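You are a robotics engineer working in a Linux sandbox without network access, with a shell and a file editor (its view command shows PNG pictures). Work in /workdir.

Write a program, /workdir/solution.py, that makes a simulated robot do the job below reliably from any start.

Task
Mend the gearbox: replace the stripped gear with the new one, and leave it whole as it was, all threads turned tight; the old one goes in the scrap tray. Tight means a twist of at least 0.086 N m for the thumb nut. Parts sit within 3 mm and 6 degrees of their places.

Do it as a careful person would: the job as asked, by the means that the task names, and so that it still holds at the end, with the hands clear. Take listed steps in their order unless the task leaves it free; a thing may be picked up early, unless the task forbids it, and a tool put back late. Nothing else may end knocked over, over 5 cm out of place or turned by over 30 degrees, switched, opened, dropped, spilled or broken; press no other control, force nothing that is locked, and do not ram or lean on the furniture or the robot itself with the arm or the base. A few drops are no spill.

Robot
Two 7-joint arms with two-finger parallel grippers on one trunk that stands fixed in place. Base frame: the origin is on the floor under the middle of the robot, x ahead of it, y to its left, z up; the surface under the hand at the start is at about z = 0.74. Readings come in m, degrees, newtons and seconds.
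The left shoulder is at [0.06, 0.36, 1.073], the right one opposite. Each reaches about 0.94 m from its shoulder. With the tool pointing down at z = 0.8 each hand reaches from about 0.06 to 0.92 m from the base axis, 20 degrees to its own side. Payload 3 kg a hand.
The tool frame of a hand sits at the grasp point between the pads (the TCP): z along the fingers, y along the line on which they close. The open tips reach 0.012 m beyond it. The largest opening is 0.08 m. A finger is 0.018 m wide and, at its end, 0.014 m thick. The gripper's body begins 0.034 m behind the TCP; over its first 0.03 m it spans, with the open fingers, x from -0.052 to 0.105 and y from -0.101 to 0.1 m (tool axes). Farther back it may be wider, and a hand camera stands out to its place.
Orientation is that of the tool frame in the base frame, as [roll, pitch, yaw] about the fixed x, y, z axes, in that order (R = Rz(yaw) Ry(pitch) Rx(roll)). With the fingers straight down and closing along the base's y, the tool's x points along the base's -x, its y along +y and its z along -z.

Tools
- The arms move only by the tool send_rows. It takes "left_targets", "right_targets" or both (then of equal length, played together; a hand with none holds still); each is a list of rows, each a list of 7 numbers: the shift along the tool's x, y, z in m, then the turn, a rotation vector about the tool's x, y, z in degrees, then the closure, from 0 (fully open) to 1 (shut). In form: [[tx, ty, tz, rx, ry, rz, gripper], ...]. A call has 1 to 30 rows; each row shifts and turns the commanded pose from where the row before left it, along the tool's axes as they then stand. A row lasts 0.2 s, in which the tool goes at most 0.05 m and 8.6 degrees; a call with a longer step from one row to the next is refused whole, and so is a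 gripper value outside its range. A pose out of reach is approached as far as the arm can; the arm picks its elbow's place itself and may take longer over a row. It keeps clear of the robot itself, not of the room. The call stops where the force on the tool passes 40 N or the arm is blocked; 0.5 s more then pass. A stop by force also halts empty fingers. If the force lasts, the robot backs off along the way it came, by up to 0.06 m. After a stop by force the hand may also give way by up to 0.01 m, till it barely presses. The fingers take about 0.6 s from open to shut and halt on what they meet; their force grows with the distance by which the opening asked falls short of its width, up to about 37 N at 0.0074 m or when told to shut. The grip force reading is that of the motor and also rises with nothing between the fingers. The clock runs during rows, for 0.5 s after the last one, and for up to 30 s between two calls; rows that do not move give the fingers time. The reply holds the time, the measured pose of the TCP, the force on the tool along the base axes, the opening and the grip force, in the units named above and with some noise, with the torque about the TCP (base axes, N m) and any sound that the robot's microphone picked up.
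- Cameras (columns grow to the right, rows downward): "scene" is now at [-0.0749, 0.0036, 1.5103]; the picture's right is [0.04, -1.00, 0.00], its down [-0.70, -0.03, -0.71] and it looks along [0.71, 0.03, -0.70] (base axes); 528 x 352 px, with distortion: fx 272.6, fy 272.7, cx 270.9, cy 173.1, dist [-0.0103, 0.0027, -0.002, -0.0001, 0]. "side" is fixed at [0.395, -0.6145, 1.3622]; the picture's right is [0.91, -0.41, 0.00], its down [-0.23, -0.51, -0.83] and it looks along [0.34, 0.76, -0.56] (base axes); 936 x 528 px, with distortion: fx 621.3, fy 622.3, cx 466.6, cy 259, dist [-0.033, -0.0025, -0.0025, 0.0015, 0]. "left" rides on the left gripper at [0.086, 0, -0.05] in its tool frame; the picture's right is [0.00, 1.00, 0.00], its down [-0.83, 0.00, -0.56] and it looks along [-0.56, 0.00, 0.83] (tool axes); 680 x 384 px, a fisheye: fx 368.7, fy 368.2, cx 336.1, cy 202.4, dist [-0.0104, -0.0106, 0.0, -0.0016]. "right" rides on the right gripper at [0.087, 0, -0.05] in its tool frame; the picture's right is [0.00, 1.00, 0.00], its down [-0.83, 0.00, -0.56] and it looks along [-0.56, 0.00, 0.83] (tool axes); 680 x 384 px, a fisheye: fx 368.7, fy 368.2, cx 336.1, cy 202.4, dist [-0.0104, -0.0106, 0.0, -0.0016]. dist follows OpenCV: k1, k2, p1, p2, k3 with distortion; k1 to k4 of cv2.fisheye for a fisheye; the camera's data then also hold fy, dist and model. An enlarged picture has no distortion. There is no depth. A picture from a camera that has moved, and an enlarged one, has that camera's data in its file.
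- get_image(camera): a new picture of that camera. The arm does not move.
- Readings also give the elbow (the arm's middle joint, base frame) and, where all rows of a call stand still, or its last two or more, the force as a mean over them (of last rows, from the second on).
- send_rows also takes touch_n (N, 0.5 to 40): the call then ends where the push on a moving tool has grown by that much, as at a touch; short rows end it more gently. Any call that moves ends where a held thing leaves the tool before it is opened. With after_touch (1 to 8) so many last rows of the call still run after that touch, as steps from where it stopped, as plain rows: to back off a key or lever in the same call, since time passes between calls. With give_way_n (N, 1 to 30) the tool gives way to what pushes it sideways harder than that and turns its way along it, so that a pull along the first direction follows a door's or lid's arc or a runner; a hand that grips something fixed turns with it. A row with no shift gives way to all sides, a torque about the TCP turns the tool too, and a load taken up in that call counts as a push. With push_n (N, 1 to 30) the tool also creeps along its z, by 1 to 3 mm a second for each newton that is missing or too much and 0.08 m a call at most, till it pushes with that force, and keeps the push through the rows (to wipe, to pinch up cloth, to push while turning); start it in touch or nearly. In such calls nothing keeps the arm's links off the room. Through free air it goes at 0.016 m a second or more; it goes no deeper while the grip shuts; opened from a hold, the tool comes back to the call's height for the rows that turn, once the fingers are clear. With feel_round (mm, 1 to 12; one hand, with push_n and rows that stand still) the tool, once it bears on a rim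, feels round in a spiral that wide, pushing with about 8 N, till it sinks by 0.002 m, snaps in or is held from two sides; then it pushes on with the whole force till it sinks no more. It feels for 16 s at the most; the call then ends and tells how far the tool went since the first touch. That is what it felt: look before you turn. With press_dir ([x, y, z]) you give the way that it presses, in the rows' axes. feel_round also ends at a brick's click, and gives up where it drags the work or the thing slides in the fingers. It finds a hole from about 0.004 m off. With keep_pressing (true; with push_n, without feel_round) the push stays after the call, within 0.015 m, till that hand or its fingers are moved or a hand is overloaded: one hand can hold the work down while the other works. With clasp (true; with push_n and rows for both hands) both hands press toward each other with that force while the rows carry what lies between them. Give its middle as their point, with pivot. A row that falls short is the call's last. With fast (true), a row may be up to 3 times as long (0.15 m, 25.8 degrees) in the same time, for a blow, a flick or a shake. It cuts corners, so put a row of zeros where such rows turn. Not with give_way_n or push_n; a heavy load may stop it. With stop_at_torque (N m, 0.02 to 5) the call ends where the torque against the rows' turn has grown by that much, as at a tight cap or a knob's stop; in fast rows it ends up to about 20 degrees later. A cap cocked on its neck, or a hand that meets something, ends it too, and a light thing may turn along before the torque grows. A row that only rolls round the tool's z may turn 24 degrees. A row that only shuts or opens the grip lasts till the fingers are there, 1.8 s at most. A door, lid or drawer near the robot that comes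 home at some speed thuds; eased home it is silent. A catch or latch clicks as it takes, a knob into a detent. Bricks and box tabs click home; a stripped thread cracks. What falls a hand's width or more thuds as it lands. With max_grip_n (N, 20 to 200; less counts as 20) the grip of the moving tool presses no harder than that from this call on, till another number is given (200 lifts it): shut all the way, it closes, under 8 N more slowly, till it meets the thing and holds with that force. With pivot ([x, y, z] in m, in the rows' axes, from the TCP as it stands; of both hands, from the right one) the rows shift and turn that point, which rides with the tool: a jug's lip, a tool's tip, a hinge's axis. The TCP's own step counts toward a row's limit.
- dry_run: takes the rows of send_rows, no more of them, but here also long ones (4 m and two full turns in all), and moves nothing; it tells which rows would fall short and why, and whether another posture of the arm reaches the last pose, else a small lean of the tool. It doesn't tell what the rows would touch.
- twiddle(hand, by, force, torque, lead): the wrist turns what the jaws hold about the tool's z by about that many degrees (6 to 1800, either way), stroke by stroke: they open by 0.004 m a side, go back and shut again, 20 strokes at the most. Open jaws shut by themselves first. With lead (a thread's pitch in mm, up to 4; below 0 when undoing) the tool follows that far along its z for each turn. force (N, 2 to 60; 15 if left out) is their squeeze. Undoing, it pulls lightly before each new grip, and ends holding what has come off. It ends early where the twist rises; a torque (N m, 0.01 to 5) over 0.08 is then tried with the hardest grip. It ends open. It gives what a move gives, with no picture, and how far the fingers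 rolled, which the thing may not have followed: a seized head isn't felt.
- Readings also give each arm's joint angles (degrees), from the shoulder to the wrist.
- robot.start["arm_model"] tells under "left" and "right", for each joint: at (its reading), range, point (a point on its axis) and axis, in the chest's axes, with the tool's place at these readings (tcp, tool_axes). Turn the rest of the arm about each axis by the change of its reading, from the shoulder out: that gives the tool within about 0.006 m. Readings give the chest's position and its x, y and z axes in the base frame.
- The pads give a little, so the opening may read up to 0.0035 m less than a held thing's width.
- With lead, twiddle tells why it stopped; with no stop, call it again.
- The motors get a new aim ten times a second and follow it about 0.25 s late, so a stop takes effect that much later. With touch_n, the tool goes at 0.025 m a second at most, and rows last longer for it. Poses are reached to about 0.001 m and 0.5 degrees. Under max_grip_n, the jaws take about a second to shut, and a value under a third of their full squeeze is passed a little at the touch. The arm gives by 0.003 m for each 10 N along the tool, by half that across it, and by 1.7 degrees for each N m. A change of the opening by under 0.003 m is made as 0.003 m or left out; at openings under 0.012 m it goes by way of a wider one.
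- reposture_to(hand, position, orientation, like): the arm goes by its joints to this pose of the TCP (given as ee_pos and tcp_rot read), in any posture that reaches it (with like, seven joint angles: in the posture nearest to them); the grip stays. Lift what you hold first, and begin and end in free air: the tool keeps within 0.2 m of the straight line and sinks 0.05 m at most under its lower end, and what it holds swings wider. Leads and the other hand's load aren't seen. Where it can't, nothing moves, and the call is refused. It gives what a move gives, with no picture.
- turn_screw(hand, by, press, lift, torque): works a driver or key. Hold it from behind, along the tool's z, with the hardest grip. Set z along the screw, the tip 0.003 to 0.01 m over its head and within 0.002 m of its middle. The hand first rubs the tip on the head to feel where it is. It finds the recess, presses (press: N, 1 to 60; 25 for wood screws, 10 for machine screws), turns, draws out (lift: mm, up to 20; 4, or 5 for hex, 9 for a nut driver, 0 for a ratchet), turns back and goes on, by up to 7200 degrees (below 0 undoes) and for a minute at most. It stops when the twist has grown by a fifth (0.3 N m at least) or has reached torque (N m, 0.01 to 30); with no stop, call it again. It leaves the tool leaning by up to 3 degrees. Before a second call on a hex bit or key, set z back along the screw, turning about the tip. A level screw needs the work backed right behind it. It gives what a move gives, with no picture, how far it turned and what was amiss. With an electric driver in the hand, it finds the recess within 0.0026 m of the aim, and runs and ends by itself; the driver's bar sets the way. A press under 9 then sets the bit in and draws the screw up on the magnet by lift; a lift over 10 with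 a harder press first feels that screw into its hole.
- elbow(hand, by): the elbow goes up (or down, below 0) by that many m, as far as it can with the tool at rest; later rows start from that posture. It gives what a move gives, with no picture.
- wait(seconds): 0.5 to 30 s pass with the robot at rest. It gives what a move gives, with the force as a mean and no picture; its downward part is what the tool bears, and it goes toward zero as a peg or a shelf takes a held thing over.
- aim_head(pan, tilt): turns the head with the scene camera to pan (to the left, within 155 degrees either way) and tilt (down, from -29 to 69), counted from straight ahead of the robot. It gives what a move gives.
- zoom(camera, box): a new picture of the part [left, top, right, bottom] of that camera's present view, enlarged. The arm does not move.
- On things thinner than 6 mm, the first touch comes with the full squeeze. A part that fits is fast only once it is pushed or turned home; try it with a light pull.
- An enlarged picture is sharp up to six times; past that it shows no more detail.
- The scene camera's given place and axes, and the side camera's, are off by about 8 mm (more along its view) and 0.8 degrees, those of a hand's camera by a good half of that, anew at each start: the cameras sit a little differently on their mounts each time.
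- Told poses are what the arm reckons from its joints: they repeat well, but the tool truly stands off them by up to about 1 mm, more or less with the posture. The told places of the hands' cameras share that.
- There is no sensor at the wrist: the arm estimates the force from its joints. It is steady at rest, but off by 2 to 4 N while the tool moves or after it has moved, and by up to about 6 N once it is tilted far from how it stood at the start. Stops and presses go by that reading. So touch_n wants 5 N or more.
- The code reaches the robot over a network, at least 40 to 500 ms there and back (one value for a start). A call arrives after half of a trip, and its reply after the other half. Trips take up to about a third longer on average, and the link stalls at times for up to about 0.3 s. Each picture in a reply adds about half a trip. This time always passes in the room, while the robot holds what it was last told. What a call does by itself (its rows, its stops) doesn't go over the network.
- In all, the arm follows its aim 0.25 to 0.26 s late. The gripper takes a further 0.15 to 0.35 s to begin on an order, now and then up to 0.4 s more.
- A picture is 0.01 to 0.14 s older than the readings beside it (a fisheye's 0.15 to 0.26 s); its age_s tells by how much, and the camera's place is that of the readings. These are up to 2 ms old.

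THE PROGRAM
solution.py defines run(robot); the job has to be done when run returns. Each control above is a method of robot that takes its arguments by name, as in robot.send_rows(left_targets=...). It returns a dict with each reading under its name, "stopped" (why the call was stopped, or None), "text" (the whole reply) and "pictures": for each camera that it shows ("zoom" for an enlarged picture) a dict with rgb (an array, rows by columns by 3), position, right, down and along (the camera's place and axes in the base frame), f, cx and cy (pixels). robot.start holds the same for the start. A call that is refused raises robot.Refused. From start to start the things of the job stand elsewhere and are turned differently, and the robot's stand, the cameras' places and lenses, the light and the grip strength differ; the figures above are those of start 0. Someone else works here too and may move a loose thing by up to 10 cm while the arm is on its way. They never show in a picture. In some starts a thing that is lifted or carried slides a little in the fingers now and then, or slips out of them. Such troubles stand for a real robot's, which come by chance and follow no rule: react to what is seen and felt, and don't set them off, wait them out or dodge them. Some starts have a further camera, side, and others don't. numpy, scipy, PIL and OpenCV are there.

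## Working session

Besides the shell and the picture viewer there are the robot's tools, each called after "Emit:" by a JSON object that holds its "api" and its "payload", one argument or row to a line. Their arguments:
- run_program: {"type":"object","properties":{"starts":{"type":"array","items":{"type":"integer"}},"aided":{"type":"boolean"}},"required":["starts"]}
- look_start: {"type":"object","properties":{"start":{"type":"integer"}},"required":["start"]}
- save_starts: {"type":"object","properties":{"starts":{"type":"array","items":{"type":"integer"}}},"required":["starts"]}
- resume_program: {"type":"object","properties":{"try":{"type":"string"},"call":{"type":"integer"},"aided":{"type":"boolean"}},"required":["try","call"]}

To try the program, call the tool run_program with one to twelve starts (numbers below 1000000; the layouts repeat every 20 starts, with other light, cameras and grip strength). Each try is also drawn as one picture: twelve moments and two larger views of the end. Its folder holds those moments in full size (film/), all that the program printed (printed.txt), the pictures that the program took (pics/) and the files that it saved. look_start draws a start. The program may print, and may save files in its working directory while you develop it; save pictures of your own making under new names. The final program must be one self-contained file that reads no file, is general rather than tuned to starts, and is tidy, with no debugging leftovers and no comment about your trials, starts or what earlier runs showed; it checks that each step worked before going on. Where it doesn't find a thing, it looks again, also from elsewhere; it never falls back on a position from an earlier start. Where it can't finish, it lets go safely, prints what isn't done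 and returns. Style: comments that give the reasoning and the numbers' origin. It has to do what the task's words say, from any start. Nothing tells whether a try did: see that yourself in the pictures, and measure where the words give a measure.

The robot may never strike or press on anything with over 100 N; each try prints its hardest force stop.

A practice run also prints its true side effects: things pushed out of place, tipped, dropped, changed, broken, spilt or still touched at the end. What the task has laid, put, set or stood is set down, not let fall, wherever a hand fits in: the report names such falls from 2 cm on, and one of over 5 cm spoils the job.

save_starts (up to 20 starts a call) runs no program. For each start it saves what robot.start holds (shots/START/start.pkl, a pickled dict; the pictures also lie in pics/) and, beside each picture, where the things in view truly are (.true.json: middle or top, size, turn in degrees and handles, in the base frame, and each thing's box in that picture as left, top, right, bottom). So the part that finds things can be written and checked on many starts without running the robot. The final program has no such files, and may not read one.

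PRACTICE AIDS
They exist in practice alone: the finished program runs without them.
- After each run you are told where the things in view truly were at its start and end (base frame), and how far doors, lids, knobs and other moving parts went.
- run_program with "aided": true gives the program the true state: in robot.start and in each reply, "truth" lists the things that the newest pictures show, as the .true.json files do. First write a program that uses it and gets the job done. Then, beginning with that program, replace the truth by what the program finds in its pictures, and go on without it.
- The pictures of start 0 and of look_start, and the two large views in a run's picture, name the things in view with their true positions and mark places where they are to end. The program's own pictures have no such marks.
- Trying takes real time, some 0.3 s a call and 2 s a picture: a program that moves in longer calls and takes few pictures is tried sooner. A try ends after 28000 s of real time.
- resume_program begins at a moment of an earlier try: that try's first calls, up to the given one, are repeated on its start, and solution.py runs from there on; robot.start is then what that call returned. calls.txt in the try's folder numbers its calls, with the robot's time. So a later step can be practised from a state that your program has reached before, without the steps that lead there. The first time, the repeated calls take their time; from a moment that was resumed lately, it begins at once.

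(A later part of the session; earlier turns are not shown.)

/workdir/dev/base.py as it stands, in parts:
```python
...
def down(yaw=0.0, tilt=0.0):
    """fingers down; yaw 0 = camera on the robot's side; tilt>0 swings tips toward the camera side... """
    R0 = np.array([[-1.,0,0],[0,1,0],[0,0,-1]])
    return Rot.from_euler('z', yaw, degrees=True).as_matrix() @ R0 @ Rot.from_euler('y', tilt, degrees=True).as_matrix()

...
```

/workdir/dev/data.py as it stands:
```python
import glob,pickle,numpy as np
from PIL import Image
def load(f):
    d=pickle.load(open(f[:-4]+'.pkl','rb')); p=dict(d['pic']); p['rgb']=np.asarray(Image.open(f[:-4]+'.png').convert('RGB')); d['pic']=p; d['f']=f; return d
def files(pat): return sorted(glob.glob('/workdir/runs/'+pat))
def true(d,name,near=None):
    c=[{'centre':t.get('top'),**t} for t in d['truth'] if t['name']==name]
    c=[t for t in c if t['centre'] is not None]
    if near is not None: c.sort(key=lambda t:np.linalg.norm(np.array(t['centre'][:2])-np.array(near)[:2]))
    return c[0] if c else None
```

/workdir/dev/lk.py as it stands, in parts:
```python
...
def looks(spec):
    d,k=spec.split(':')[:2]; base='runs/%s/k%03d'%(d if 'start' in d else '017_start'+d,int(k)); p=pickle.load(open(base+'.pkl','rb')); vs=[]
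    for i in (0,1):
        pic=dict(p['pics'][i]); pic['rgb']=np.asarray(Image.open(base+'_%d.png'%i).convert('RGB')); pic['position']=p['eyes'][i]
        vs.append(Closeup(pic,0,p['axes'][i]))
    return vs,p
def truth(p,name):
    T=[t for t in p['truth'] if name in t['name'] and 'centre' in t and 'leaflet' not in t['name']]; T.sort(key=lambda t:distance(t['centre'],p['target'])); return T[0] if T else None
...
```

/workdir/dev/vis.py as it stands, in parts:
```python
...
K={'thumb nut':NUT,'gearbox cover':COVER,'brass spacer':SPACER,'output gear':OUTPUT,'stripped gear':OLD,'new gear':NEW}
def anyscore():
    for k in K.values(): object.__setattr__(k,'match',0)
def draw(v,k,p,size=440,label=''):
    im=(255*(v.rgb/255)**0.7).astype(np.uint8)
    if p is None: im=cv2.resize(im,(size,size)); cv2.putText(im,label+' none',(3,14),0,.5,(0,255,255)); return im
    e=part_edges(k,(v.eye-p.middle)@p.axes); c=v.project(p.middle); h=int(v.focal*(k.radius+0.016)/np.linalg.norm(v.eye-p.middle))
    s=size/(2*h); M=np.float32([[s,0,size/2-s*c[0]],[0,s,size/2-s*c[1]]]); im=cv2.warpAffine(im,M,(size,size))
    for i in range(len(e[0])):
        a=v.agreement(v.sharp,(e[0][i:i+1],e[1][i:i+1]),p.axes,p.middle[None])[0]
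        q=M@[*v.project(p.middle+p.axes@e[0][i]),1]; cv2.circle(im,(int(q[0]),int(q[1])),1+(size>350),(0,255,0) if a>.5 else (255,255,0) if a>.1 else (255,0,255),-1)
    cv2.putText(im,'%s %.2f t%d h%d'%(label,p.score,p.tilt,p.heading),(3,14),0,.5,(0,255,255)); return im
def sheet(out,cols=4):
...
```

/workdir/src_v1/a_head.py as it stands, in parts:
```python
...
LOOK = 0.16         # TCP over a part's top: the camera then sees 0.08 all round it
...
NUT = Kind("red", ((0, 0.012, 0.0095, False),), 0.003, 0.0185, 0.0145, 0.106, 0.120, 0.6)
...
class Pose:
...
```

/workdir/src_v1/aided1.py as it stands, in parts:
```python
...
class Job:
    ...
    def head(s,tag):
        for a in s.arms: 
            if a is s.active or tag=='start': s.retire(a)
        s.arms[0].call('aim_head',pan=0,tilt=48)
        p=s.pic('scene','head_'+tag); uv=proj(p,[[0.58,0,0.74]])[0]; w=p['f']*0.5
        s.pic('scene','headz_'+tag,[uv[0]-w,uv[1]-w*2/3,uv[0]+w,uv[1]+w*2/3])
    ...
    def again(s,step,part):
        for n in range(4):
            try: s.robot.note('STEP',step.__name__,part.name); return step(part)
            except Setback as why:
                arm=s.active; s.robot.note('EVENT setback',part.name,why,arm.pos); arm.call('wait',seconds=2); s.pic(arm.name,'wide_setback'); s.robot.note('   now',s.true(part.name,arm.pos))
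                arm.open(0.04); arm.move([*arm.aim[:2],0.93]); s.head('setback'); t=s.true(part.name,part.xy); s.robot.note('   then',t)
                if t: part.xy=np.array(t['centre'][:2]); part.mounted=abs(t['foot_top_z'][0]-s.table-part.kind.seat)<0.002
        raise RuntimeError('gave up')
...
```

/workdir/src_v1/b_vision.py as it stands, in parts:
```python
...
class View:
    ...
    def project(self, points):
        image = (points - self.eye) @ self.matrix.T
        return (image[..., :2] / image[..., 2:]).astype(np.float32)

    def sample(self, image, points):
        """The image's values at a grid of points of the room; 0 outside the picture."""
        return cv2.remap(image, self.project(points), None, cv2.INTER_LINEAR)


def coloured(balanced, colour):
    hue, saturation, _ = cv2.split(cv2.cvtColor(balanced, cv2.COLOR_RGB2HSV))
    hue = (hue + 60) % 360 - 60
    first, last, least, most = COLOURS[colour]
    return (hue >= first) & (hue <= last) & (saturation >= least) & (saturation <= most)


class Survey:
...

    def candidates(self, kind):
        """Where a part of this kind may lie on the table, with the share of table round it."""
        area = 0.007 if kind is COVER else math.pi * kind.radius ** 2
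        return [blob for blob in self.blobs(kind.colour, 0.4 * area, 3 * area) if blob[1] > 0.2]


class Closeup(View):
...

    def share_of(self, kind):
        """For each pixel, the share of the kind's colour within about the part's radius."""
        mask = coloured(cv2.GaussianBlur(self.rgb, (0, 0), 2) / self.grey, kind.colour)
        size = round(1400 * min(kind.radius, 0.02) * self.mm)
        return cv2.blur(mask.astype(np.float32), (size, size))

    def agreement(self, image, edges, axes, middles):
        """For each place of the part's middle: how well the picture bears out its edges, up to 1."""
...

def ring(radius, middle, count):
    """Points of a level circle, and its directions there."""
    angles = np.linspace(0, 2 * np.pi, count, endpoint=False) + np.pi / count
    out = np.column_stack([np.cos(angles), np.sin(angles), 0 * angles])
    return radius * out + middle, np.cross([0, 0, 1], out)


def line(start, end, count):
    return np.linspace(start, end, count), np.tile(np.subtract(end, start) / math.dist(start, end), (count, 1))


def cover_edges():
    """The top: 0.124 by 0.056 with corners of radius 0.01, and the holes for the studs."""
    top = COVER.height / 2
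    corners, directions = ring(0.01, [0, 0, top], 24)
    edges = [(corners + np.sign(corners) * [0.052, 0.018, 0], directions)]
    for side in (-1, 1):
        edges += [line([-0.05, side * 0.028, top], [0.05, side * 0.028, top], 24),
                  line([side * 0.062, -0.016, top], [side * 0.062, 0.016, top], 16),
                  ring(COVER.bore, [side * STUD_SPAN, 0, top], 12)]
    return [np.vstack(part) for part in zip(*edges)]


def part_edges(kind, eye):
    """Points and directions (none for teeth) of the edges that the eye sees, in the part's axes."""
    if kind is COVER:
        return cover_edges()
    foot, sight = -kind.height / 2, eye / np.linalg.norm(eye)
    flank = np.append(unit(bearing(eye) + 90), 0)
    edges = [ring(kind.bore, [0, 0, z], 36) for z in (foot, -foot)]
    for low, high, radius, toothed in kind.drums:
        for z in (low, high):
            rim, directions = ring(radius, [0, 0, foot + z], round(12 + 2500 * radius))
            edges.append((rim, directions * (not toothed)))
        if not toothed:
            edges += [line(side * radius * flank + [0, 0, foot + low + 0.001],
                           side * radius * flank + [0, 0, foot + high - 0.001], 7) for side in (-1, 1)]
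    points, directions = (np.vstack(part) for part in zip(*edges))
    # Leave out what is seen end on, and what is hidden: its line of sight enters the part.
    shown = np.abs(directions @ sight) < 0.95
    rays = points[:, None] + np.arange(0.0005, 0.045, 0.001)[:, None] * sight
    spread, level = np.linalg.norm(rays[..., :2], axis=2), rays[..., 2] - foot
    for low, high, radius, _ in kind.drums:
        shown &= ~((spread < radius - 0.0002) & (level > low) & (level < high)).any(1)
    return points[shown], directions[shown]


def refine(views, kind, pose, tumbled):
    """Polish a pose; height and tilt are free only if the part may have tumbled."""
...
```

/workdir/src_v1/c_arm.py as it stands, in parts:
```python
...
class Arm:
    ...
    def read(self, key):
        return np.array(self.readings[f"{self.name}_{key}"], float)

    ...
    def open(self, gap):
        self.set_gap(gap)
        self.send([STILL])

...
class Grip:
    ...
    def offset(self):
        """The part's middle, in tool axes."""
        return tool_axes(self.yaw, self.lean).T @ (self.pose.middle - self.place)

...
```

View /workdir/start0/pics/000_scene.png

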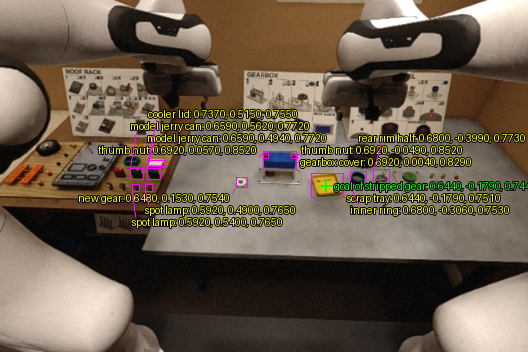

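```bash
cd /workdir && python - <<'E'
import glob,re
for s in (17,12,8,1,15,14):
    out=[];last=None
    for l in open('runs/017_start%d/log.txt'%s):
        m=re.search(r'#(\d+) (\w+) (\w) .*? t [\d.]+ (\[.*?\]) (\[.*?\]).*J (\[.*?\])',l)
        if m:
            pos,rot,J=eval(m.group(4)),eval(m.group(5)),eval(m.group(6))
            if int(m.group(1))>330: break
            if abs(rot[1])<2 and (last is None or abs(J[4]-last)>14): last=J[4]; out.append('%s%s(%.2f,%.2f)j3=%d,j5=%d'%(m.group(1),m.group(3),pos[0],pos[1],J[2],J[4]))
    print(s,' '.join(out[:12]))
E
python - <<'E'
import pickle; d=pickle.load(open('/workdir/shots/0/start.pkl','rb')); m=d['arm_model']['right']
print(m if not isinstance(m,dict) else {k:(v if k!='joints' else [(j['range'],j['point']) for j in v]) for k,v in m.items()})
E
sed -n 1,60p /workdir/dev/mock.py
```

```text
17 1r(0.35,-0.45)j3=-14,j5=-11 10r(0.35,-0.45)j3=19,j5=16 11r(0.35,-0.45)j3=-13,j5=-10 15l(0.64,0.00)j3=48,j5=-28 20l(0.64,0.11)j3=23,j5=-8 22l(0.64,0.06)j3=38,j5=-27 30l(0.64,0.11)j3=28,j5=-10 32l(0.64,0.11)j3=39,j5=-30 34l(0.64,0.11)j3=10,j5=-8 56l(0.64,0.11)j3=34,j5=-26 58l(0.64,0.11)j3=6,j5=-5 69l(0.49,0.06)j3=22,j5=-29
12 1r(0.35,-0.45)j3=-10,j5=-8 10l(0.35,0.45)j3=17,j5=13 11l(0.35,0.45)j3=-15,j5=-12 39r(0.64,0.01)j3=47,j5=-43 53r(0.49,-0.03)j3=42,j5=-18 61r(0.64,-0.10)j3=52,j5=-46 75r(0.49,0.03)j3=43,j5=-24 107r(0.48,-0.26)j3=22,j5=3 117r(0.64,-0.05)j3=31,j5=-16 120r(0.64,-0.05)j3=62,j5=-39 125r(0.64,-0.07)j3=32,j5=-15 127r(0.64,-0.07)j3=42,j5=-38
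8 1r(0.35,-0.45)j3=-7,j5=-5 10l(0.35,0.45)j3=13,j5=10 11l(0.35,0.45)j3=-19,j5=-15 25r(0.59,-0.10)j3=38,j5=-30 30r(0.59,-0.04)j3=33,j5=-11 32r(0.59,-0.04)j3=42,j5=-31 34r(0.59,-0.04)j3=59,j5=-52 48r(0.44,-0.06)j3=64,j5=-15 54r(0.59,-0.15)j3=51,j5=-36 56r(0.59,-0.15)j3=64,j5=-56 70r(0.45,0.00)j3=59,j5=-28 74r(0.59,-0.10)j3=45,j5=-13
1 1r(0.35,-0.45)j3=-10,j5=-8 8l(0.59,-0.05)j3=46,j5=-24 10l(0.35,0.45)j3=25,j5=20 11l(0.35,0.45)j3=-11,j5=-9 25r(0.59,-0.10)j3=31,j5=-24 30r(0.59,-0.04)j3=24,j5=-8 32r(0.59,-0.04)j3=35,j5=-26 34r(0.59,-0.04)j3=53,j5=-46 48r(0.44,-0.10)j3=62,j5=-4 54r(0.59,-0.15)j3=46,j5=-31 56r(0.59,-0.15)j3=61,j5=-51 71r(0.42,-0.23)j3=15,j5=6
15 1r(0.35,-0.45)j3=-16,j5=-12 19l(0.65,-0.01)j3=45,j5=-28 24l(0.64,-0.00)j3=16,j5=-8 37l(0.64,0.05)j3=30,j5=-24 44l(0.64,0.11)j3=22,j5=-8 46l(0.64,0.11)j3=34,j5=-26 48l(0.64,0.11)j3=5,j5=-4 59l(0.49,0.05)j3=17,j5=-22 66l(0.49,0.05)j3=16,j5=-4 71l(0.64,0.00)j3=42,j5=-23 75l(0.64,0.00)j3=-3,j5=3 86l(0.49,-0.01)j3=14,j5=-17
14 1r(0.35,-0.45)j3=-12,j5=-9 10r(0.35,-0.45)j3=22,j5=18 11r(0.35,-0.45)j3=-12,j5=-9 23l(0.59,0.05)j3=35,j5=-25 30l(0.59,0.11)j3=35,j5=-8 32l(0.59,0.11)j3=42,j5=-29 34l(0.59,0.11)j3=15,j5=-11 45l(0.44,0.05)j3=26,j5=-35 48l(0.44,0.05)j3=44,j5=-8 54l(0.59,0.00)j3=33,j5=-25 56l(0.59,0.00)j3=6,j5=-5 79l(0.59,0.00)j3=24,j5=-20
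{'at': [12.68, -8.42, 5.7, 120.46, 0.87, 67.88, 18.02], 'range': [[-164.0, 164.0], [-99.0, 99.0], [-164.0, 164.0], [6.0, 174.0], [-164.0, 164.0], [-33.0, 179.0], [-209.0, 119.0]], 'point': [[0.06, -0.36, 0.0], [0.06, -0.36, 0.0], [0.0148, -0.3702, 0.3126], [0.0923, -0.3443, 0.3246], [0.4598, -0.2236, 0.2567], [0.4598, -0.2236, 0.2567], [0.5436, -0.1965, 0.1498]], 'axis': [[0.0, 0.0, 1.0], [-0.2196, 0.9756, 0.0], [-0.1429, -0.0322, 0.9892], [-0.3144, 0.9492, -0.0146], [0.8814, 0.2862, -0.3759], [-0.309, 0.9511, -0.0005], [0.0008, -0.0003, -1.0]], 'slides': [False, False, False, False, False, False, False], 'tcp': [0.5437, -0.1965, 0.0498], 'tool_axes': [[-1.0, 0.0004, -0.0008], [0.0004, 1.0, -0.0003], [0.0008, -0.0003, -1.0]]}
import sys,pickle; sys.path.insert(0,'dev')
from data import *
src=''.join(open('src/%s.py'%n).read() for n in('a_head','b_vision','c_arm','d_job')); exec(src)
class R:
    class Refused(Exception): pass
    def __init__(s,n):
        s.n=n; s.start=pickle.load(open('shots/%d/start.pkl'%n,'rb')); s.r=dict(s.start); s.calls=0
        s.P={h:np.array(s.r[h+'_ee_pos']) for h in('left','right')}; s.A={h:Rotation.from_euler('xyz',s.r[h+'_tcp_rot'],degrees=True).as_matrix() for h in s.P}
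        s.head=load(files('014_start%d/p002*.png'%n)[0]); s.w=0.0185
    def out(s,**k): s.calls+=1; return {**s.r,'stopped':None,**k}
    def send_rows(s,**k):
        h='left' if 'left_targets' in k else 'right'; rows=k[h+'_targets']; assert 1<=len(rows)<=30
        for r in rows:
            assert all(type(x) is float for x in r) and len(r)==7 and 0<=r[6]<=1,r
            assert np.linalg.norm(r[:3])<=.05 and (np.linalg.norm(r[3:6])<=8.6 or (r[3]==r[4]==0 and abs(r[5])<=24)),r
            s.P[h]=s.P[h]+s.A[h]@r[:3]; s.A[h]=s.A[h]@Rotation.from_rotvec(r[3:6],degrees=True).as_matrix()
        s.r[h+'_ee_pos']=s.P[h].tolist(); s.r[h+'_tcp_rot']=Rotation.from_matrix(s.A[h]).as_euler('xyz',degrees=True).tolist(); s.r[h+'_opening']=max(.08*(1-r[6]),s.w)
        return s.out()
    def aim_head(s,**k): return s.out()
    def wait(s,**k): return s.out()
    def twiddle(s,**k): return s.out(**{'stopped':'torque asked','fingers rolled':2})
    def zoom(s,camera,box): assert all(type(b) is int for b in box) and min(box)>=0 and box[2]<=680 and box[3]<=384,box; return s.out(pictures={'zoom':s.head['pic']})
def go(n,tip=None):
    r=R(n); j=Job(r); T={t['name']:t for t in r.head['truth'] if 'centre' in t}; c=np.array(T['gearbox cover']['centre'])
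    world={j.cover:Pose(c,90),j.spacer:Pose(c+[0,-.021,.008]),j.output:Pose(c+[0,-.021,-.0055]),j.old:Pose(c+[0,.009,-.01]),j.new:Pose(np.array(T['new gear']['centre']) if 'new gear' in T else c+[.074,.005,-.075])}
    def inspect(part,xy,floor,again=True):
        j.look(np.array([*xy[:2],floor+part.kind.height]),.06)
        if part not in world: world[part]=Pose(c+[0,.053*np.sign(xy[1]-c[1]),.023])
        if part.seat and tip and part.name==tip[0] and world[j.new].middle[2]>.8 and not hasattr(part,'x'): part.x=1; world[part]=Pose(np.array([*(c[:2]+tip[1]),.74+rest_height(part.kind,tip[3])]),tip[2],tip[3])
        j.arm.camera_error=np.zeros(3); part.pose=world[part]; return True
    j.inspect=inspect; j.find_tray=lambda:None
    def lower(z,expected=None): a=j.arm; a.send(a.path([[*a.aim[:2],expected or z]],.004)); return bool(expected)
    for a in j.arms: a.lower=lower
    pick,sd,seated=j.pick,j.set_down,j.seated
    def pk(p):
        r.w=p.kind.width if p.pose.upright else 2*p.kind.radius; pick(p); g=j.grip; print(' pick',p.name,j.arm.name,round(g.yaw),g.lean,end=';')
    def s2(xy,floor,yaw):
        p=j.arm.held; l,t=j.grip.best_release(); sd(xy,floor,yaw); ax=tool_axes(yaw,l)@j.grip.axis; t=0 if t<60 else 90
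        world[p]=Pose(np.array([*xy[:2],floor+rest_height(p.kind,t)]),bearing(ax) if t else p.pose.heading,t); print(' down',xy[:2].round(2),round(yaw),l,t)
    def s3(p,xy): world[p]=p.pose; return seated(p,xy)
    j.pick,j.set_down,j.seated=pk,s2,s3
    j.mend(); print('calls',r.calls)
go(5,('output gear',[-.05,-.095],20,144)); go(15,('thumb nut',[-.1,0],20,180))
```

```bash
cd /workdir && cat > dev/index.py <<'E'
# builds a list of all logged inspections: (spec, part name, seen?, xy, floor)
import glob,re
def inspections(pat):
    out=[]
    for f in sorted(glob.glob('/workdir/runs/%s/log.txt'%pat)):
        k=None; done=set()
        for l in open(f):
            if l.startswith('  LOOK'): k=int(l.split()[1][1:])
            m=re.match(r'(SEEN|EVENT unseen) (.*?) (left|right) at \[\s*(\S+)\s+(\S+)\s*\] (\S+)',l)
            if m and k not in done:
                done.add(k); out.append(('%s:%d'%(f.split('/')[-2],k),m.group(2),m.group(1)=='SEEN',[float(m.group(4))/1000,float(m.group(5))/1000],float(m.group(6))))
    return out
NAMES={'cover':'gearbox cover','spacer':'brass spacer'}
E
cat > dev/t9.py <<'E'
exec(open('dev/lk.py').read().split("if __name__")[0]); from index import *
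def meet(vs,ps):
    A=np.zeros((3,3)); b=np.zeros(3)
    for v,p in zip(vs,ps):
        d=(p-v.eye)/np.linalg.norm(p-v.eye); P=np.eye(3)-np.outer(d,d); A+=P; b+=P@v.eye
    x=np.linalg.solve(A,b); d=(ps[0]-vs[0].eye)/np.linalg.norm(ps[0]-vs[0].eye); return x,np.linalg.norm(np.cross(x-vs[0].eye,d))
res={}; rings=[]
for spec,name,seen,xy,floor in inspections('017_start*'):
    if not seen or int(spec.split(':')[1])<4 or int(spec.split(':')[1])>31: continue
    vs,p=looks(spec); name=NAMES.get(name,name); t=truth(p,name); k=K[name]
    if not t or t['tilt'] not in(0,180): continue
    c=np.array(t['centre']); ps=[]
    for v in vs:
        start=Pose(c+0.,t['yaw']); offs=np.array([[x,y,0] for x in np.arange(-4,4.1,1) for y in np.arange(-4,4.1,1)])/1000
        e=part_edges(k,(v.eye-c)@start.axes); start.middle=c+offs[v.agreement(v.soft,e,start.axes,c+offs).argmax()]
        ps.append(refine([v],k,start,False))
    x,miss=meet(vs,[q.middle for q in ps]); res.setdefault(name,[]).append([*(x-c)*1000,miss*1000,min(q.score for q in ps)*100])
    if k is NUT:
        r=[np.mean([v.agreement(v.sharp,ring(rad,[0,0,z],40),np.eye(3),q.middle[None])[0] for v,q in zip(vs,ps)]) for z,rad in ((.006,.0055),(.006,.006),(.006,.0065),(.0075,.0055),(.0075,.006),(.0075,.0065),(.0085,.006))]
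        rings.append((t['tilt'],spec,np.round(r,2)))
for n,r in res.items(): print(n,len(r),'min',np.min(r,0).round(1),'med',np.median(r,0).round(1),'max',np.max(r,0).round(1))
for r in rings:
    if r[0]: print(r)
print('upright max',np.max([r[2] for r in rings if not r[0]],0),'med',np.median([r[2] for r in rings if not r[0]],0))
E
time python dev/t9.py
```

```text
thumb nut 57 min [-1.6 -1.  -2.8  0.  79. ] med [-0.2  0.4 -0.1  0.1 88.1] max [ 1.1  1.6  1.2  0.6 91.7]
gearbox cover 30 min [-1.4 -1.4 -1.3  0.  59.3] med [-0.3  0.3  0.2  0.2 90.8] max [ 1.7  1.8  1.8  1.2 97.7]
brass spacer 26 min [-1.3 -0.8 -0.7  0.  78.5] med [-0.1  0.4 -0.   0.2 92.2] max [ 1.1  1.6  0.5  0.6 94.3]
output gear 30 min [-10.3  -1.1  -0.9   0.    2.2] med [-0.2  0.4  0.4  0.1 76.2] max [ 0.9  2.6 10.1  2.2 83.6]
stripped gear 33 min [-1.5 -1.4 -0.7  0.  63.7] med [-0.3  0.7  0.5  0.1 68.7] max [ 0.7  1.7  2.1  0.7 72.1]
new gear 12 min [-1.4 -1.  -0.6  0.  71. ] med [-0.1  0.1  0.4  0.1 73.5] max [ 1.1  1.1  1.2  0.5 74.5]
(180, '017_start16:6', array([0.57, 0.75, 0.72, 0.59, 0.75, 0.75, 0.7 ], dtype=float32))
(180, '017_start7:6', array([0.44, 0.61, 0.6 , 0.54, 0.65, 0.48, 0.56], dtype=float32))
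(180, '017_start7:10', array([0.59, 0.71, 0.71, 0.68, 0.77, 0.63, 0.7 ], dtype=float32))
(180, '017_start7:26', array([0.33, 0.52, 0.44, 0.41, 0.55, 0.45, 0.5 ], dtype=float32))
(180, '017_start7:27', array([0.59, 0.69, 0.69, 0.65, 0.76, 0.63, 0.73], dtype=float32))
(180, '017_start7:28', array([0.59, 0.72, 0.7 , 0.65, 0.78, 0.62, 0.72], dtype=float32))
(180, '017_start7:29', array([0.59, 0.73, 0.72, 0.65, 0.79, 0.64, 0.73], dtype=float32))
(180, '017_start7:30', array([0.58, 0.73, 0.73, 0.67, 0.8 , 0.65, 0.74], dtype=float32))
(180, '017_start7:31', array([0.6 , 0.74, 0.72, 0.67, 0.8 , 0.63, 0.74], dtype=float32))
upright max [0.06 0.04 0.04 0.05 0.05 0.06 0.07] med [0. 0. 0. 0. 0. 0. 0.]
real	0m35.795s
user	0m35.411s
sys	0m0.667s
```

```bash
cd /workdir
cat > src/a_head.py <<'E'
"""Mend the gearbox: take it apart, swap the stripped gear for the new one, put it together.

The head camera tells roughly where things are. Before a part is gripped, a hand camera looks at
it from two opposite sides and its known outline is fitted to both pictures. Parts are set down
by touch, and each one that is put on is pressed with the fingertips to check its height. After a
setback the part is looked for afresh, and the step goes on from where it really lies.

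Lengths are in m and angles in degrees. Sizes and heights are those of the gearbox's parts.
"""
import math
from dataclasses import dataclass, field
from functools import cached_property
from itertools import product

import cv2
import numpy as np
from scipy import ndimage
from scipy.optimize import least_squares, minimize
from scipy.spatial.transform import Rotation

TABLE_Z = 0.74      # as stated; a touch on the cover corrects it
UP = np.array([0.0, 0.0, 1.0])
TIP = 0.012         # how far the fingertips reach past the TCP
STUD_SPAN = 0.053   # from the gearbox's middle to each stud
STUD_TOP = 0.120    # over the table; nothing on the gearbox is higher
PITCH = 0.0008      # of the M5 studs
THREAD = 0.005      # how far a nut is screwed down after it has dropped over its stud
TRAVEL = 0.17       # TCP over the table: a gear that hangs 0.035 below it still clears the studs
LOOK = 0.16         # TCP over a part's top: the camera then sees 0.07 all round it
SPAN = 0.05         # how far from the expected place a close look searches
NEAR = 0.34         # from the shoulder, fingers down; the elbow is fully bent at about 0.3
REACH = 0.775       # and the arm is straight at about 0.8
STROKE = 264        # one turn of a nut by the wrist: 11 rows of 24, within the joint's range
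GRIP_N = 30
TIGHT_NM = 0.16     # the 0.086 asked for, with room for the noise of the wrist's torque
ROUNDS = 12         # attempts at one step; standing a tipped part up takes three or four

# Hue from and to, least and most saturation, once the table is balanced to grey.
COLOURS = {"red": (-14, 14, 0.3, 1), "brown": (18, 38, 0.4, 1), "brass": (30, 64, 0.35, 1),
           "yellow": (34, 58, 0.55, 1), "blue": (208, 240, 0.3, 1),
           "white": (-60, 300, 0, 0.25), "dark": (-60, 300, 0, 0.25)}


class Setback(Exception):
    """A step did not work; it may be tried again."""


def unit(angle):
    return np.array([math.cos(math.radians(angle)), math.sin(math.radians(angle))])


def bearing(offset):
    return math.degrees(math.atan2(offset[1], offset[0]))


def distance(a, b):
    """Between places, as seen from above."""
    return np.linalg.norm(np.asarray(a)[..., :2] - np.asarray(b)[..., :2], axis=-1)


def raised(place, z):
    return np.array([*place[:2], z])


def nearest(angle, to, period=360):
    """The angle, give or take whole periods, that is nearest to another."""
    return to + (angle - to + period / 2) % period - period / 2


def turned(heading, tilt=0.0):
    """Axes whose z is tipped by tilt toward the heading."""
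    return Rotation.from_euler("ZY", [heading, tilt], degrees=True).as_matrix()


def spun(vector):
    return Rotation.from_rotvec(vector, degrees=True).as_matrix()


def tool_axes(yaw, lean=0.0):
    """Fingers down. At yaw 0 the camera is on the robot's side; a lean above 0 raises it."""
    return turned(yaw, 180 + lean)


def ring(radius, middle, count):
    """Points of a level circle, and its directions there."""
    angles = np.linspace(0, 2 * np.pi, count, endpoint=False) + np.pi / count
    out = np.column_stack([np.cos(angles), np.sin(angles), 0 * angles])
    return radius * out + middle, np.cross(UP, out)


@dataclass(frozen=True)
class Kind:
    colour: str
    drums: tuple    # cylinders from the foot up: (from, to, radius, toothed)
    bore: float     # radius
    width: float    # between the fingers
    grip: float     # TCP over the foot: tips clear of the floor, or of the gear's disc
    seat: float     # foot over the table when in place
    entry: float    # foot over the table when the part meets its shaft or stud
    sure: float     # a fit that scores this is beyond doubt; teeth keep the gears' score lower
    stretch: tuple = (0, 0)     # half of the straight sides that make a drum an oblong

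    @property
    def height(self):
        return self.drums[-1][1]

    @property
    def toothed(self):
        return self.drums[0][3]

    @cached_property
    def hull(self):
        """Points round both ends of each drum, from the part's middle."""
        points = np.vstack([ring(radius, [0, 0, z - self.height / 2], 24)[0]
                            for *ends, radius, _ in self.drums for z in ends])
        return points + np.sign(points) * [*self.stretch, 0]

    @property
    def radius(self):
        return distance(self.hull, 0 * UP).max()

    def depth(self, axes):
        """How far the lowest point is under the middle."""
        return -(self.hull @ axes[2]).min()


KNOB = ((0, 0.002, 0.006, False), (0.002, 0.012, 0.0095, False))
SHELL = ((0, 0.034, 0.010, False),)
SLEEVE = ((0, 0.010, 0.0066, False),)
WHEEL = ((0, 0.008, 0.0214, True), (0.008, 0.017, 0.0078, False))
IDLER = ((0, 0.010, 0.0194, True), (0.010, 0.018, 0.0082, True), (0.018, 0.028, 0.0066, False))
NUT = Kind("red", KNOB, 0.003, 0.0185, 0.0145, 0.106, 0.120, 0.75)
COVER = Kind("blue", SHELL, 0.003, 0.0555, 0.026, 0.072, 0.089, 0.72, (0.052, 0.018))
SPACER = Kind("brass", SLEEVE, 0.0037, 0.0127, 0.014, 0.092, 0.102, 0.76)
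OUTPUT = Kind("dark", WHEEL, 0.0033, 0.0146, 0.022, 0.075, 0.102, 0.67)
OLD = Kind("brown", IDLER, 0.0027, 0.0136, 0.029, 0.065, 0.093, 0.6)
NEW = Kind("white", IDLER, 0.0027, 0.0136, 0.029, 0.065, 0.093, 0.65)


@dataclass
class Pose:
    middle: np.ndarray
    axes: np.ndarray = field(default_factory=lambda: np.eye(3))
    score: float = 0.0      # how well the pictures bear its edges out, up to 1
    weight: float = 0.0     # the same summed over the edges, so that explaining more counts

    @property
    def heading(self):
        return bearing(self.axes[:, 1]) - 90

    @property
    def upright(self):
        return self.axes[2, 2] > math.cos(math.radians(10))


@dataclass(eq=False)
class Part:
    name: str
    kind: Kind
    pose: Pose = None       # where it was last seen or left
    seat: Pose = None       # its place in the gearbox
    fallen: bool = False    # it left the fingers at that pose and has not been seen since
    failed_grips: list = field(default_factory=list)

    @property
    def foot(self):
        return self.pose.middle[2] - self.kind.depth(self.pose.axes)

    @property
    def on_axis(self):
        """Whether it is over or on its own shaft or stud."""
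        return self.pose.upright and distance(self.pose.middle, self.seat.middle) < 0.004
E
python - <<'E'
s=open('/workdir/src/b_vision.py').read()
def sub(a,b):
    global s; assert s.count(a)==1,(a,s.count(a)); s=s.replace(a,b)
sub('''        return (image[..., :2] / image[..., 2:]).astype(np.float32)
''','''        return image[..., :2] / image[..., 2:]
''')
sub('cv2.remap(image, self.project(points), None, cv2.INTER_LINEAR)','cv2.remap(image, self.project(points).astype(np.float32), None, cv2.INTER_LINEAR)')
sub('''    def candidates(self, kind):
        """Where a part of this kind may lie on the table, with the share of table round it."""
        area = 0.007 if kind is COVER else math.pi * kind.radius ** 2
''','''    def leaflet(self, box):
        """The foot of the leaflet behind the gearbox: the longest line at which the table ends."""
        ends = self.places[:, :-1][self.bare[:, :-1] & ~self.bare[:, 1:]] - box
        ends = ends[(ends[:, 0] > 0.05) & (np.abs(ends[:, 1]) < 0.25), :2]
        _, heading, gap = max(((np.abs(ends @ unit(heading) - gap) < 0.004).sum(), heading, gap)
                              for heading in range(-30, 31) for gap in np.arange(0.1, 0.4, 0.002))
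        return Pose(box + gap * turned(heading)[:, 0], turned(heading))

    def candidates(self, kind):
        """Where a part of this kind may lie on the table, with the share of table round it."""
        area = 4 * np.prod(kind.hull.max(0)[:2]) * (1 if kind is COVER else math.pi / 4)
''')
sub('''    def share_of(self, kind):
        """For each pixel, the share of the kind's colour within about the part's radius."""
        mask = coloured(cv2.GaussianBlur(self.rgb, (0, 0), 2) / self.grey, kind.colour)
        size = round(1400 * min(kind.radius, 0.02) * self.mm)
        return cv2.blur(mask.astype(np.float32), (size, size))
''','''    def mask(self, kind):
        return coloured(cv2.GaussianBlur(self.rgb, (0, 0), 2) / self.grey, kind.colour)

    def share_of(self, kind):
        """For each pixel, the share of the kind's colour within about the part's radius."""
        size = round(1400 * min(kind.radius, 0.02) * self.mm)
        return cv2.blur(self.mask(kind).astype(np.float32), (size, size))
''')
s=s[:s.index('def ring(')]+'''def line(start, end, count):
    direction = np.subtract(end, start) / math.dist(start, end)
    return np.linspace(start, end, count), np.tile(direction, (count, 1))


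def outline(radius, z, stretch):
    """Points and directions round a drum; round an oblong, its straight sides too."""
    points, directions = ring(radius, [0, 0, z], 24 if any(stretch) else round(12 + 2500 * radius))
    edges = [(points + np.sign(points) * [*stretch, 0], directions)]
    if any(stretch):
        x, y = stretch
        for side in (-1, 1):
            edges += [line([-x, side * (y + radius), z], [x, side * (y + radius), z], 24),
                      line([side * (x + radius), -y, z], [side * (x + radius), y, z], 12)]
    return [np.vstack(part) for part in zip(*edges)]


def part_edges(kind, eye):
    """Points and directions (none for teeth) of the edges that the eye sees, in the part's axes."""
    foot, stretch = -kind.height / 2, [*kind.stretch, 0]
    if kind is COVER:   # holes in its top, and the inner edge of its 2 mm wall
        edges = [ring(kind.bore, [side * STUD_SPAN, 0, -foot], 24) for side in (-1, 1)]
        edges.append(outline(0.008, foot, kind.stretch))
    else:
        edges = [ring(kind.bore, [0, 0, z], 36) for z in (foot, -foot)]
    for low, high, radius, toothed in kind.drums:
        for z in (low, high):
            points, directions = outline(radius, foot + z, kind.stretch)
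            edges.append((points, directions * (not toothed)))
        if not toothed and high - low > 0.003:
            for side in (-90, 90):
                flank = raised(unit(bearing(eye) + side), 0)
                flank = radius * flank + np.sign(flank) * stretch + foot * UP
                edges.append(line(flank + (low + 0.001) * UP, flank + (high - 0.001) * UP, 7))
    points, directions = (np.vstack(part) for part in zip(*edges))
    # Leave out what is seen end on, and what is hidden: its line of sight enters the part.
    sights = (eye - points) / np.linalg.norm(eye - points, axis=1, keepdims=True)
    shown = np.abs((directions * sights).sum(1)) < 0.95
    rays = points[:, None] + np.arange(0.0005, 0.045, 0.001)[:, None] * sights[:, None]
    spread, level = distance(rays, np.clip(rays, np.negative(stretch), stretch)), rays[..., 2] - foot
    for low, high, radius, _ in kind.drums:
        shown &= ~((spread < radius - 0.0002) & (level > low) & (level < high)).any(1)
    return points[shown], directions[shown]


def refine(views, kind, pose, tumbled):
    """Polish a pose; its tilt is free only if the part may have tumbled, its height in two views."""
    edges = [part_edges(kind, (view.eye - pose.middle) @ pose.axes) for view in views]
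    # First steps in place, turn and scale. The scale is free by 4 %, as the camera's distance is
    # only known to some 8 mm.
    turn = 0.1 / kind.radius
    steps = np.array([0.001, 0.001, 0.001 * (len(views) > 1),
                      turn * tumbled, turn * tumbled, turn * (kind is COVER), 0.015])
    steps = np.diag(steps)[steps > 0]

    def cost(values, sharp):
        change = values @ steps
        axes = pose.axes @ spun(change[3:6]) * (1 + np.clip(change[6], -0.04, 0.04))
        return -np.mean([view.agreement(view.sharp if sharp else view.soft, edge, axes,
                                        pose.middle + change[None, :3])
                         for view, edge in zip(views, edges)])

    values = np.zeros(len(steps))
    for sharp, size in ((False, 1.0), (True, 0.3)):
        simplex = np.vstack([values, values + size * np.eye(len(steps))])
        best = minimize(cost, values, (sharp,), "Nelder-Mead",
                        options={"initial_simplex": simplex, "xatol": 0.03, "fatol": 0.002})
        values = best.x
    change, count = values @ steps, np.mean([len(points) for points, _ in edges])
    # Edges placed at random on a part agree by about 0.3.
    return Pose(pose.middle + change[:3], pose.axes @ spun(change[3:6]), -best.fun, (-best.fun - 0.3) * count)


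def search(views, kind, xy, floors, taken, attitudes):
    """For each attitude and floor, the place near xy that the views bear out best; best first.

    Places that other parts have taken are left out.
    """
    offsets = np.arange(-SPAN, SPAN, 0.001 if len(attitudes) < 3 else 0.0015)
    grid = np.dstack(np.meshgrid(xy[0] + offsets, xy[1] + offsets))
    shares = [view.share_of(kind) for view in views]
    found = []
    for axes in attitudes:
        edges = [part_edges(kind, (view.eye - raised(xy, np.mean(floors))) @ axes) for view in views]
        for floor in floors:
            middles = np.dstack([grid, np.full(grid.shape[:2], floor + kind.depth(axes))])
            likely = [view.sample(share, middles) > 0.25 for view, share in zip(views, shares)]
            likely += [np.linalg.norm(middles - place, axis=2) > 0.007 for place in taken]
            middles = middles[np.all(likely, 0)]
            if len(middles):
                scores = np.mean([view.agreement(view.soft, edge, axes, middles)
                                  for view, edge in zip(views, edges)], 0)
                found.append(Pose(middles[scores.argmax()], axes, scores.max()))
    return sorted(found, key=lambda pose: -pose.score)


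def silhouettes(views, start):
    """Poses of the cover whose outline matches the largest blue patch of each view; best first."""
    directions = ring(1, 0, 24)[0][:, :2].T
    extents = []
    for view in views:
        patches, _ = ndimage.label(ndimage.binary_opening(view.mask(COVER), iterations=2))
        pixels = np.argwhere(patches == 1 + np.bincount(patches.ravel(), minlength=2)[1:].argmax())[:, ::-1]
        if len(pixels) < 500 * view.mm ** 2:
            return []
        outer = pixels[(pixels @ directions).argmax(0)]
        cut = ((outer < 4) | (outer > np.array(patches.shape[::-1]) - 5)).any(1)    # by the picture's edge
        extents.append(((pixels @ directions).max(0), cut))

    def misfit(values, axes):
        hull = start + values[:3] / 1000 + COVER.hull @ (axes @ spun(values[3:])).T
        misses = []
        for view, (extent, cut) in zip(views, extents):
            miss = ((view.project(hull) @ directions).max(0) - extent) / view.mm
            misses.append(np.where(cut, np.minimum(miss, 0), miss))
        return np.concatenate(misses)

    found = []
    for heading, tilt, roll in product(range(0, 180, 45), (-50, 0, 50), (0, 60, 120)):
        axes = turned(heading, tilt) @ spun([roll, 0, 0])
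        best = least_squares(misfit, np.zeros(6), args=(axes,), loss="soft_l1", max_nfev=25)
        found.append(Pose(start + best.x[:3] / 1000, axes @ spun(best.x[3:]), -best.cost))
    return sorted(found, key=lambda pose: -pose.score)


def best_of(poses):
    return max(poses, key=lambda pose: pose.weight, default=None)


def fit_standing(view, kind, xy, floor, taken):
    """The pose of a part that stands on the floor; a nut's outline is the same on its head."""
    attitudes = ([turned(heading) for heading in range(0, 180, 4)] if kind is COVER
                 else [turned(0), turned(0, 180)] if kind is NUT else [turned(0)])
    return best_of(refine([view], kind, pose, False)
                   for pose in search([view], kind, xy, [floor], taken, attitudes)[:2])


def fit_tumbled(views, kind, xy, floors, taken):
    """The pose of a part that may lie any way up."""
    if kind is COVER:
        poses = silhouettes(views, raised(xy, np.mean(floors) + kind.height / 2))[:3]
    else:
        # 18 degrees apart, which is near enough for refine() to get from one to the truth.
        attitudes = [turned(heading, tilt) for tilt in range(0, 181, 18) for heading in np.linspace(
            0, 360, max(1, round(20 * math.sin(math.radians(tilt)))), endpoint=False)]
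        poses = search(views, kind, xy, floors, taken, attitudes)[:6]
    poses += [Pose(pose.middle, pose.axes @ spun([180, 0, 0])) for pose in poses[:3] if not kind.toothed]
    return best_of(refine(views, kind, pose, True) for pose in poses)


def crossing(views, places):
    """Where the lines of sight to these places pass nearest to each other, and how near."""
    a, b = (place - view.eye for view, place in zip(views, places))
    along = np.linalg.lstsq(np.column_stack([a, -b]), views[1].eye - views[0].eye, rcond=None)[0]
    a, b = views[0].eye + along[0] * a, views[1].eye + along[1] * b
    return (a + b) / 2, math.dist(a, b)
'''
open('/workdir/src/b_vision.py','w').write(s)
s=open('/workdir/dev/vis.py').read()
s=s.replace("""def anyscore():
    for k in K.values(): object.__setattr__(k,'match',0)
""","""def tilt(p): return math.degrees(math.acos(np.clip(p.axes[2,2],-1,1)))
def fmt(p): return p and '%s h%.0f t%.0f s%.2f w%.0f'%((p.middle*1000).round().astype(int).tolist(),p.heading,tilt(p),p.score,p.weight)
""").replace("p.score,p.tilt,p.heading","p.score,tilt(p),p.heading")
open('/workdir/dev/vis.py','w').write(s)
E
cat > dev/t10.py <<'E'
exec(open('dev/lk.py').read().split("if __name__")[0]); from index import *
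res={}
for spec,name,seen,xy,floor in inspections('017_start*'):
    if not seen or int(spec.split(':')[1])<4 or int(spec.split(':')[1])>30: continue
    vs,p=looks(spec); name=NAMES.get(name,name); t=truth(p,name); k=K[name]
    if not t or t['tilt'] not in(0,180) or distance(t['centre'],xy)>.04: continue
    c=np.array(t['centre']); fl=t['foot_top_z'][0]; t0=time.time()
    ps=[fit_standing(v,k,xy,fl,[]) for v in vs]
    if not all(ps): print('none',spec,name); continue
    x,miss=crossing(vs,[q.middle for q in ps]); res.setdefault(name,[]).append([*(x-c)*1000,miss*1000,min(q.score for q in ps)*100,time.time()-t0])
    if min(q.score for q in ps)<k.sure or any(abs(tilt(q)-t['tilt'])>5 for q in ps): print(spec,name,t['tilt'],[fmt(q) for q in ps])
    if k is NUT:
        w=[[refine([v],k,Pose(q.middle,turned(0,a)),False).weight for a in(0,180)] for v,q in zip(vs,ps)]; res.setdefault('nut margin %d'%t['tilt'],[]).append([a-b for a,b in w])
for n,r in res.items(): print(n,len(r),'min',np.min(r,0).round(1),'med',np.median(r,0).round(1),'max',np.max(r,0).round(1))
E
time python dev/t10.py
```

```text
017_start1:15 output gear 0 ['[592, -116, 823] h0 t0 s0.72 w83', '[592, -116, 823] h0 t0 s0.64 w66']
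017_start14:26 gearbox cover 0 ['[405, 161, 757] h76 t0 s0.45 w27', '[394, 163, 757] h90 t0 s0.97 w119']
thumb nut 55 min [-1.6 -0.6 -2.3  0.  75.3  0.1] med [-0.1  0.4 -0.   0.2 89.3  0.1] max [ 1.1  1.6  1.   1.1 92.5  0.1]
nut margin 0 47 min [11.2  9.7] med [15.7 15.6] max [22.9 19.8]
gearbox cover 29 min [ -1.4  -2.1 -14.2   0.   45.4   0.7] med [-0.2  0.3  0.2  0.5 87.4  0.8] max [ 6.1  1.8  1.9  5.4 95.8  0.9]
brass spacer 26 min [-1.3 -0.8 -0.7  0.  79.5  0. ] med [-0.1  0.5  0.   0.3 92.7  0. ] max [ 1.1  1.6  0.6  1.  94.9  0.1]
output gear 26 min [-1.2 -1.1 -0.9  0.  63.8  0.1] med [-0.2  0.3  0.4  0.1 78.   0.1] max [ 0.9  1.5  8.8  1.5 83.8  0.1]
stripped gear 30 min [-1.5 -1.4 -0.7  0.  63.1  0.1] med [-0.3  0.7  0.5  0.3 68.7  0.1] max [ 0.7  1.8  2.1  1.4 72.1  0.1]
new gear 12 min [-1.3 -1.  -0.5  0.  70.8  0.1] med [-0.   0.2  0.3  0.3 73.7  0.1] max [ 1.1  1.1  1.4  1.  74.4  0.1]
nut margin 180 8 min [-21.7 -27. ] med [-17.8 -24.4] max [-12.5 -11.9]
real	1m6.902s
user	1m6.762s
sys	0m0.871s
```

```bash
cd /workdir && cat > dev/t11.py <<'E'
exec(open('dev/lk.py').read().split("if __name__")[0]); from index import *
from multiprocessing import Pool
def one(it):
    spec,name,seen,xy,floor=it
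    vs,p=looks(spec); name=NAMES.get(name,name); t=truth(p,name); k=K[name]
    if seen and t and t['tilt'] in(0,180) and distance(t['centre'],xy)<.05: return None
    t0=time.time(); floors=.74+(np.arange(.062,.123,.004) if floor>.78 else np.array([0,.005]))
    others=[np.array(q['centre']) for q in p['truth'] if 'centre' in q and q['name'] in K and q is not t and (K[q['name']] is k or K[q['name']].toothed and k.toothed)]
    q=fit_tumbled(vs,k,xy,floors,others)
    there=t and distance(t['centre'],xy)<.06
    return '%s %s %s %s %.0fs %s'%(spec[9:],name,'BOX' if floor>.78 else 'tab',fmt(q),time.time()-t0,'TRUE %s y%.0f t%s'%(t['centre'],t['yaw'],t['tilt']) if there else '-')
its=[]; keys=set()
for it in inspections('017_start*'):
    key=(it[0].split(':')[0],it[1],round(it[3][0],2),round(it[3][1],2),round(it[4],2))
    if key not in keys: keys.add(key); its.append(it)
with Pool(2) as P:
    for r in P.imap(one,its):
        if r and not r.endswith('None 0s -'): print(r,flush=True)
E
time python dev/t11.py
```

```text
1:25 gearbox cover BOX [517, -27, 769] h-188 t83 s0.27 w-8 1s -
1:26 gearbox cover BOX [510, -41, 761] h-90 t161 s0.42 w28 1s -
10:7 thumb nut tab [470, -113, 750] h-189 t91 s0.71 w50 1s TRUE [0.471, -0.114, 0.749] y45 t90
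10:9 thumb nut BOX None 1s -
10:10 thumb nut BOX [691, 3, 851] h-0 t2 s0.90 w63 2s TRUE [0.692, 0.001, 0.852] y-90 t0
10:28 stripped gear tab [561, -59, 756] h-262 t123 s0.67 w62 2s TRUE [0.562, -0.06, 0.757] y159 t124
10:30 new gear tab [501, -221, 760] h-202 t109 s0.19 w-16 6s -
10:32 new gear tab [520, -104, 753] h-6 t124 s0.73 w63 5s TRUE [0.522, -0.105, 0.753] y-9 t124
10:38 thumb nut tab [470, -113, 749] h-189 t91 s0.72 w51 1s TRUE [0.471, -0.114, 0.749] y45 t90
12:14 output gear tab [476, 196, 743] h-171 t118 s0.25 w-7 2s -
12:16 output gear tab [600, 212, 752] h84 t151 s0.30 w0 4s -
12:27 gearbox cover BOX [670, 17, 807] h-133 t126 s0.84 w108 1s -
12:28 gearbox cover BOX [670, 17, 807] h-133 t126 s0.77 w115 1s TRUE [0.67, 0.016, 0.806] y-126 t55
12:30 gearbox cover tab [669, 16, 806] h47 t54 s0.88 w110 1s TRUE [0.67, 0.016, 0.806] y-126 t55
12:32 gearbox cover tab [671, 16, 807] h-132 t126 s0.73 w95 1s TRUE [0.67, 0.016, 0.806] y-126 t55
12:33 gearbox cover tab [669, 17, 808] h47 t55 s0.83 w91 1s -
12:34 gearbox cover tab [631, -362, 707] h3 t89 s0.36 w8 1s -
12:38 gearbox cover tab [669, 16, 807] h47 t54 s0.88 w110 1s TRUE [0.67, 0.016, 0.806] y-126 t55
14:22 brass spacer tab [347, -110, 747] h-64 t90 s0.79 w38 1s TRUE [0.347, -0.11, 0.746] y-153 t90
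14:23 brass spacer tab [357, -120, 747] h-239 t87 s0.79 w39 1s TRUE [0.358, -0.12, 0.746] y32 t90
15:25 thumb nut BOX None 1s -
15:26 thumb nut BOX None 1s -
15:28 thumb nut tab None 0s TRUE [0.578, 0.084, 0.746] y-2 t0
15:30 thumb nut tab [660, -657, 743] h-158 t91 s0.41 w15 1s -
15:53 thumb nut tab None 0s TRUE [0.578, 0.084, 0.746] y-2 t0
16:9 gearbox cover BOX [591, 53, 843] h90 t13 s0.95 w105 1s TRUE [0.592, 0.053, 0.845] y-90 t14
16:10 gearbox cover BOX [591, 54, 843] h90 t14 s0.93 w112 1s TRUE [0.592, 0.053, 0.845] y-90 t14
16:12 gearbox cover tab [592, 54, 845] h90 t14 s0.93 w112 1s TRUE [0.592, 0.053, 0.845] y-90 t14
16:13 gearbox cover tab [590, 53, 845] h90 t14 s0.83 w86 1s TRUE [0.592, 0.053, 0.845] y-90 t14
16:15 gearbox cover tab [589, 53, 846] h-90 t13 s0.55 w44 1s -
16:16 gearbox cover tab [579, -253, 707] h-162 t91 s0.31 w2 1s -
16:20 gearbox cover tab [593, 53, 845] h90 t13 s0.92 w110 1s TRUE [0.592, 0.053, 0.845] y-90 t14
16:21 gearbox cover tab [591, 53, 845] h90 t13 s0.91 w98 1s TRUE [0.592, 0.053, 0.845] y-90 t14
16:27 gearbox cover BOX [592, 53, 844] h90 t14 s0.90 w107 1s TRUE [0.592, 0.053, 0.845] y-90 t14
16:58 gearbox cover BOX [592, 53, 844] h90 t14 s0.89 w105 1s TRUE [0.592, 0.053, 0.845] y-90 t14
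17:19 new gear tab [707, 157, 737] h-214 t140 s0.34 w8 5s -
19:12 output gear BOX [593, 63, 844] h-170 t65 s0.45 w26 36s -
19:13 output gear BOX [589, 65, 843] h4 t64 s0.44 w25 36s -
19:14 output gear BOX [602, 57, 815] h-47 t102 s0.44 w23 37s -
19:16 output gear tab [582, -17, 759] h-92 t72 s0.33 w6 4s -
19:17 output gear tab [419, -10, 775] h-270 t77 s0.38 w13 4s -
19:25 output gear tab [333, 224, 760] h-2 t11 s0.55 w50 5s -
19:26 output gear tab [352, 226, 749] h0 t1 s0.52 w43 6s -
19:28 output gear tab [343, 214, 750] h0 t1 s0.55 w48 5s -
19:30 output gear tab [319, 217, 759] h-58 t13 s0.56 w52 5s -
19:31 output gear tab [320, 216, 751] h14 t121 s0.54 w35 4s -
6:7 thumb nut tab [399, 83, 749] h-266 t90 s0.85 w56 1s TRUE [0.398, 0.082, 0.749] y4 t90
6:18 output gear tab [435, -273, 767] h-190 t115 s0.22 w-12 5s -
8:24 thumb nut BOX None 1s -
8:25 thumb nut BOX None 1s -
real	2m0.683s
user	3m56.842s
sys	0m2.217s
```

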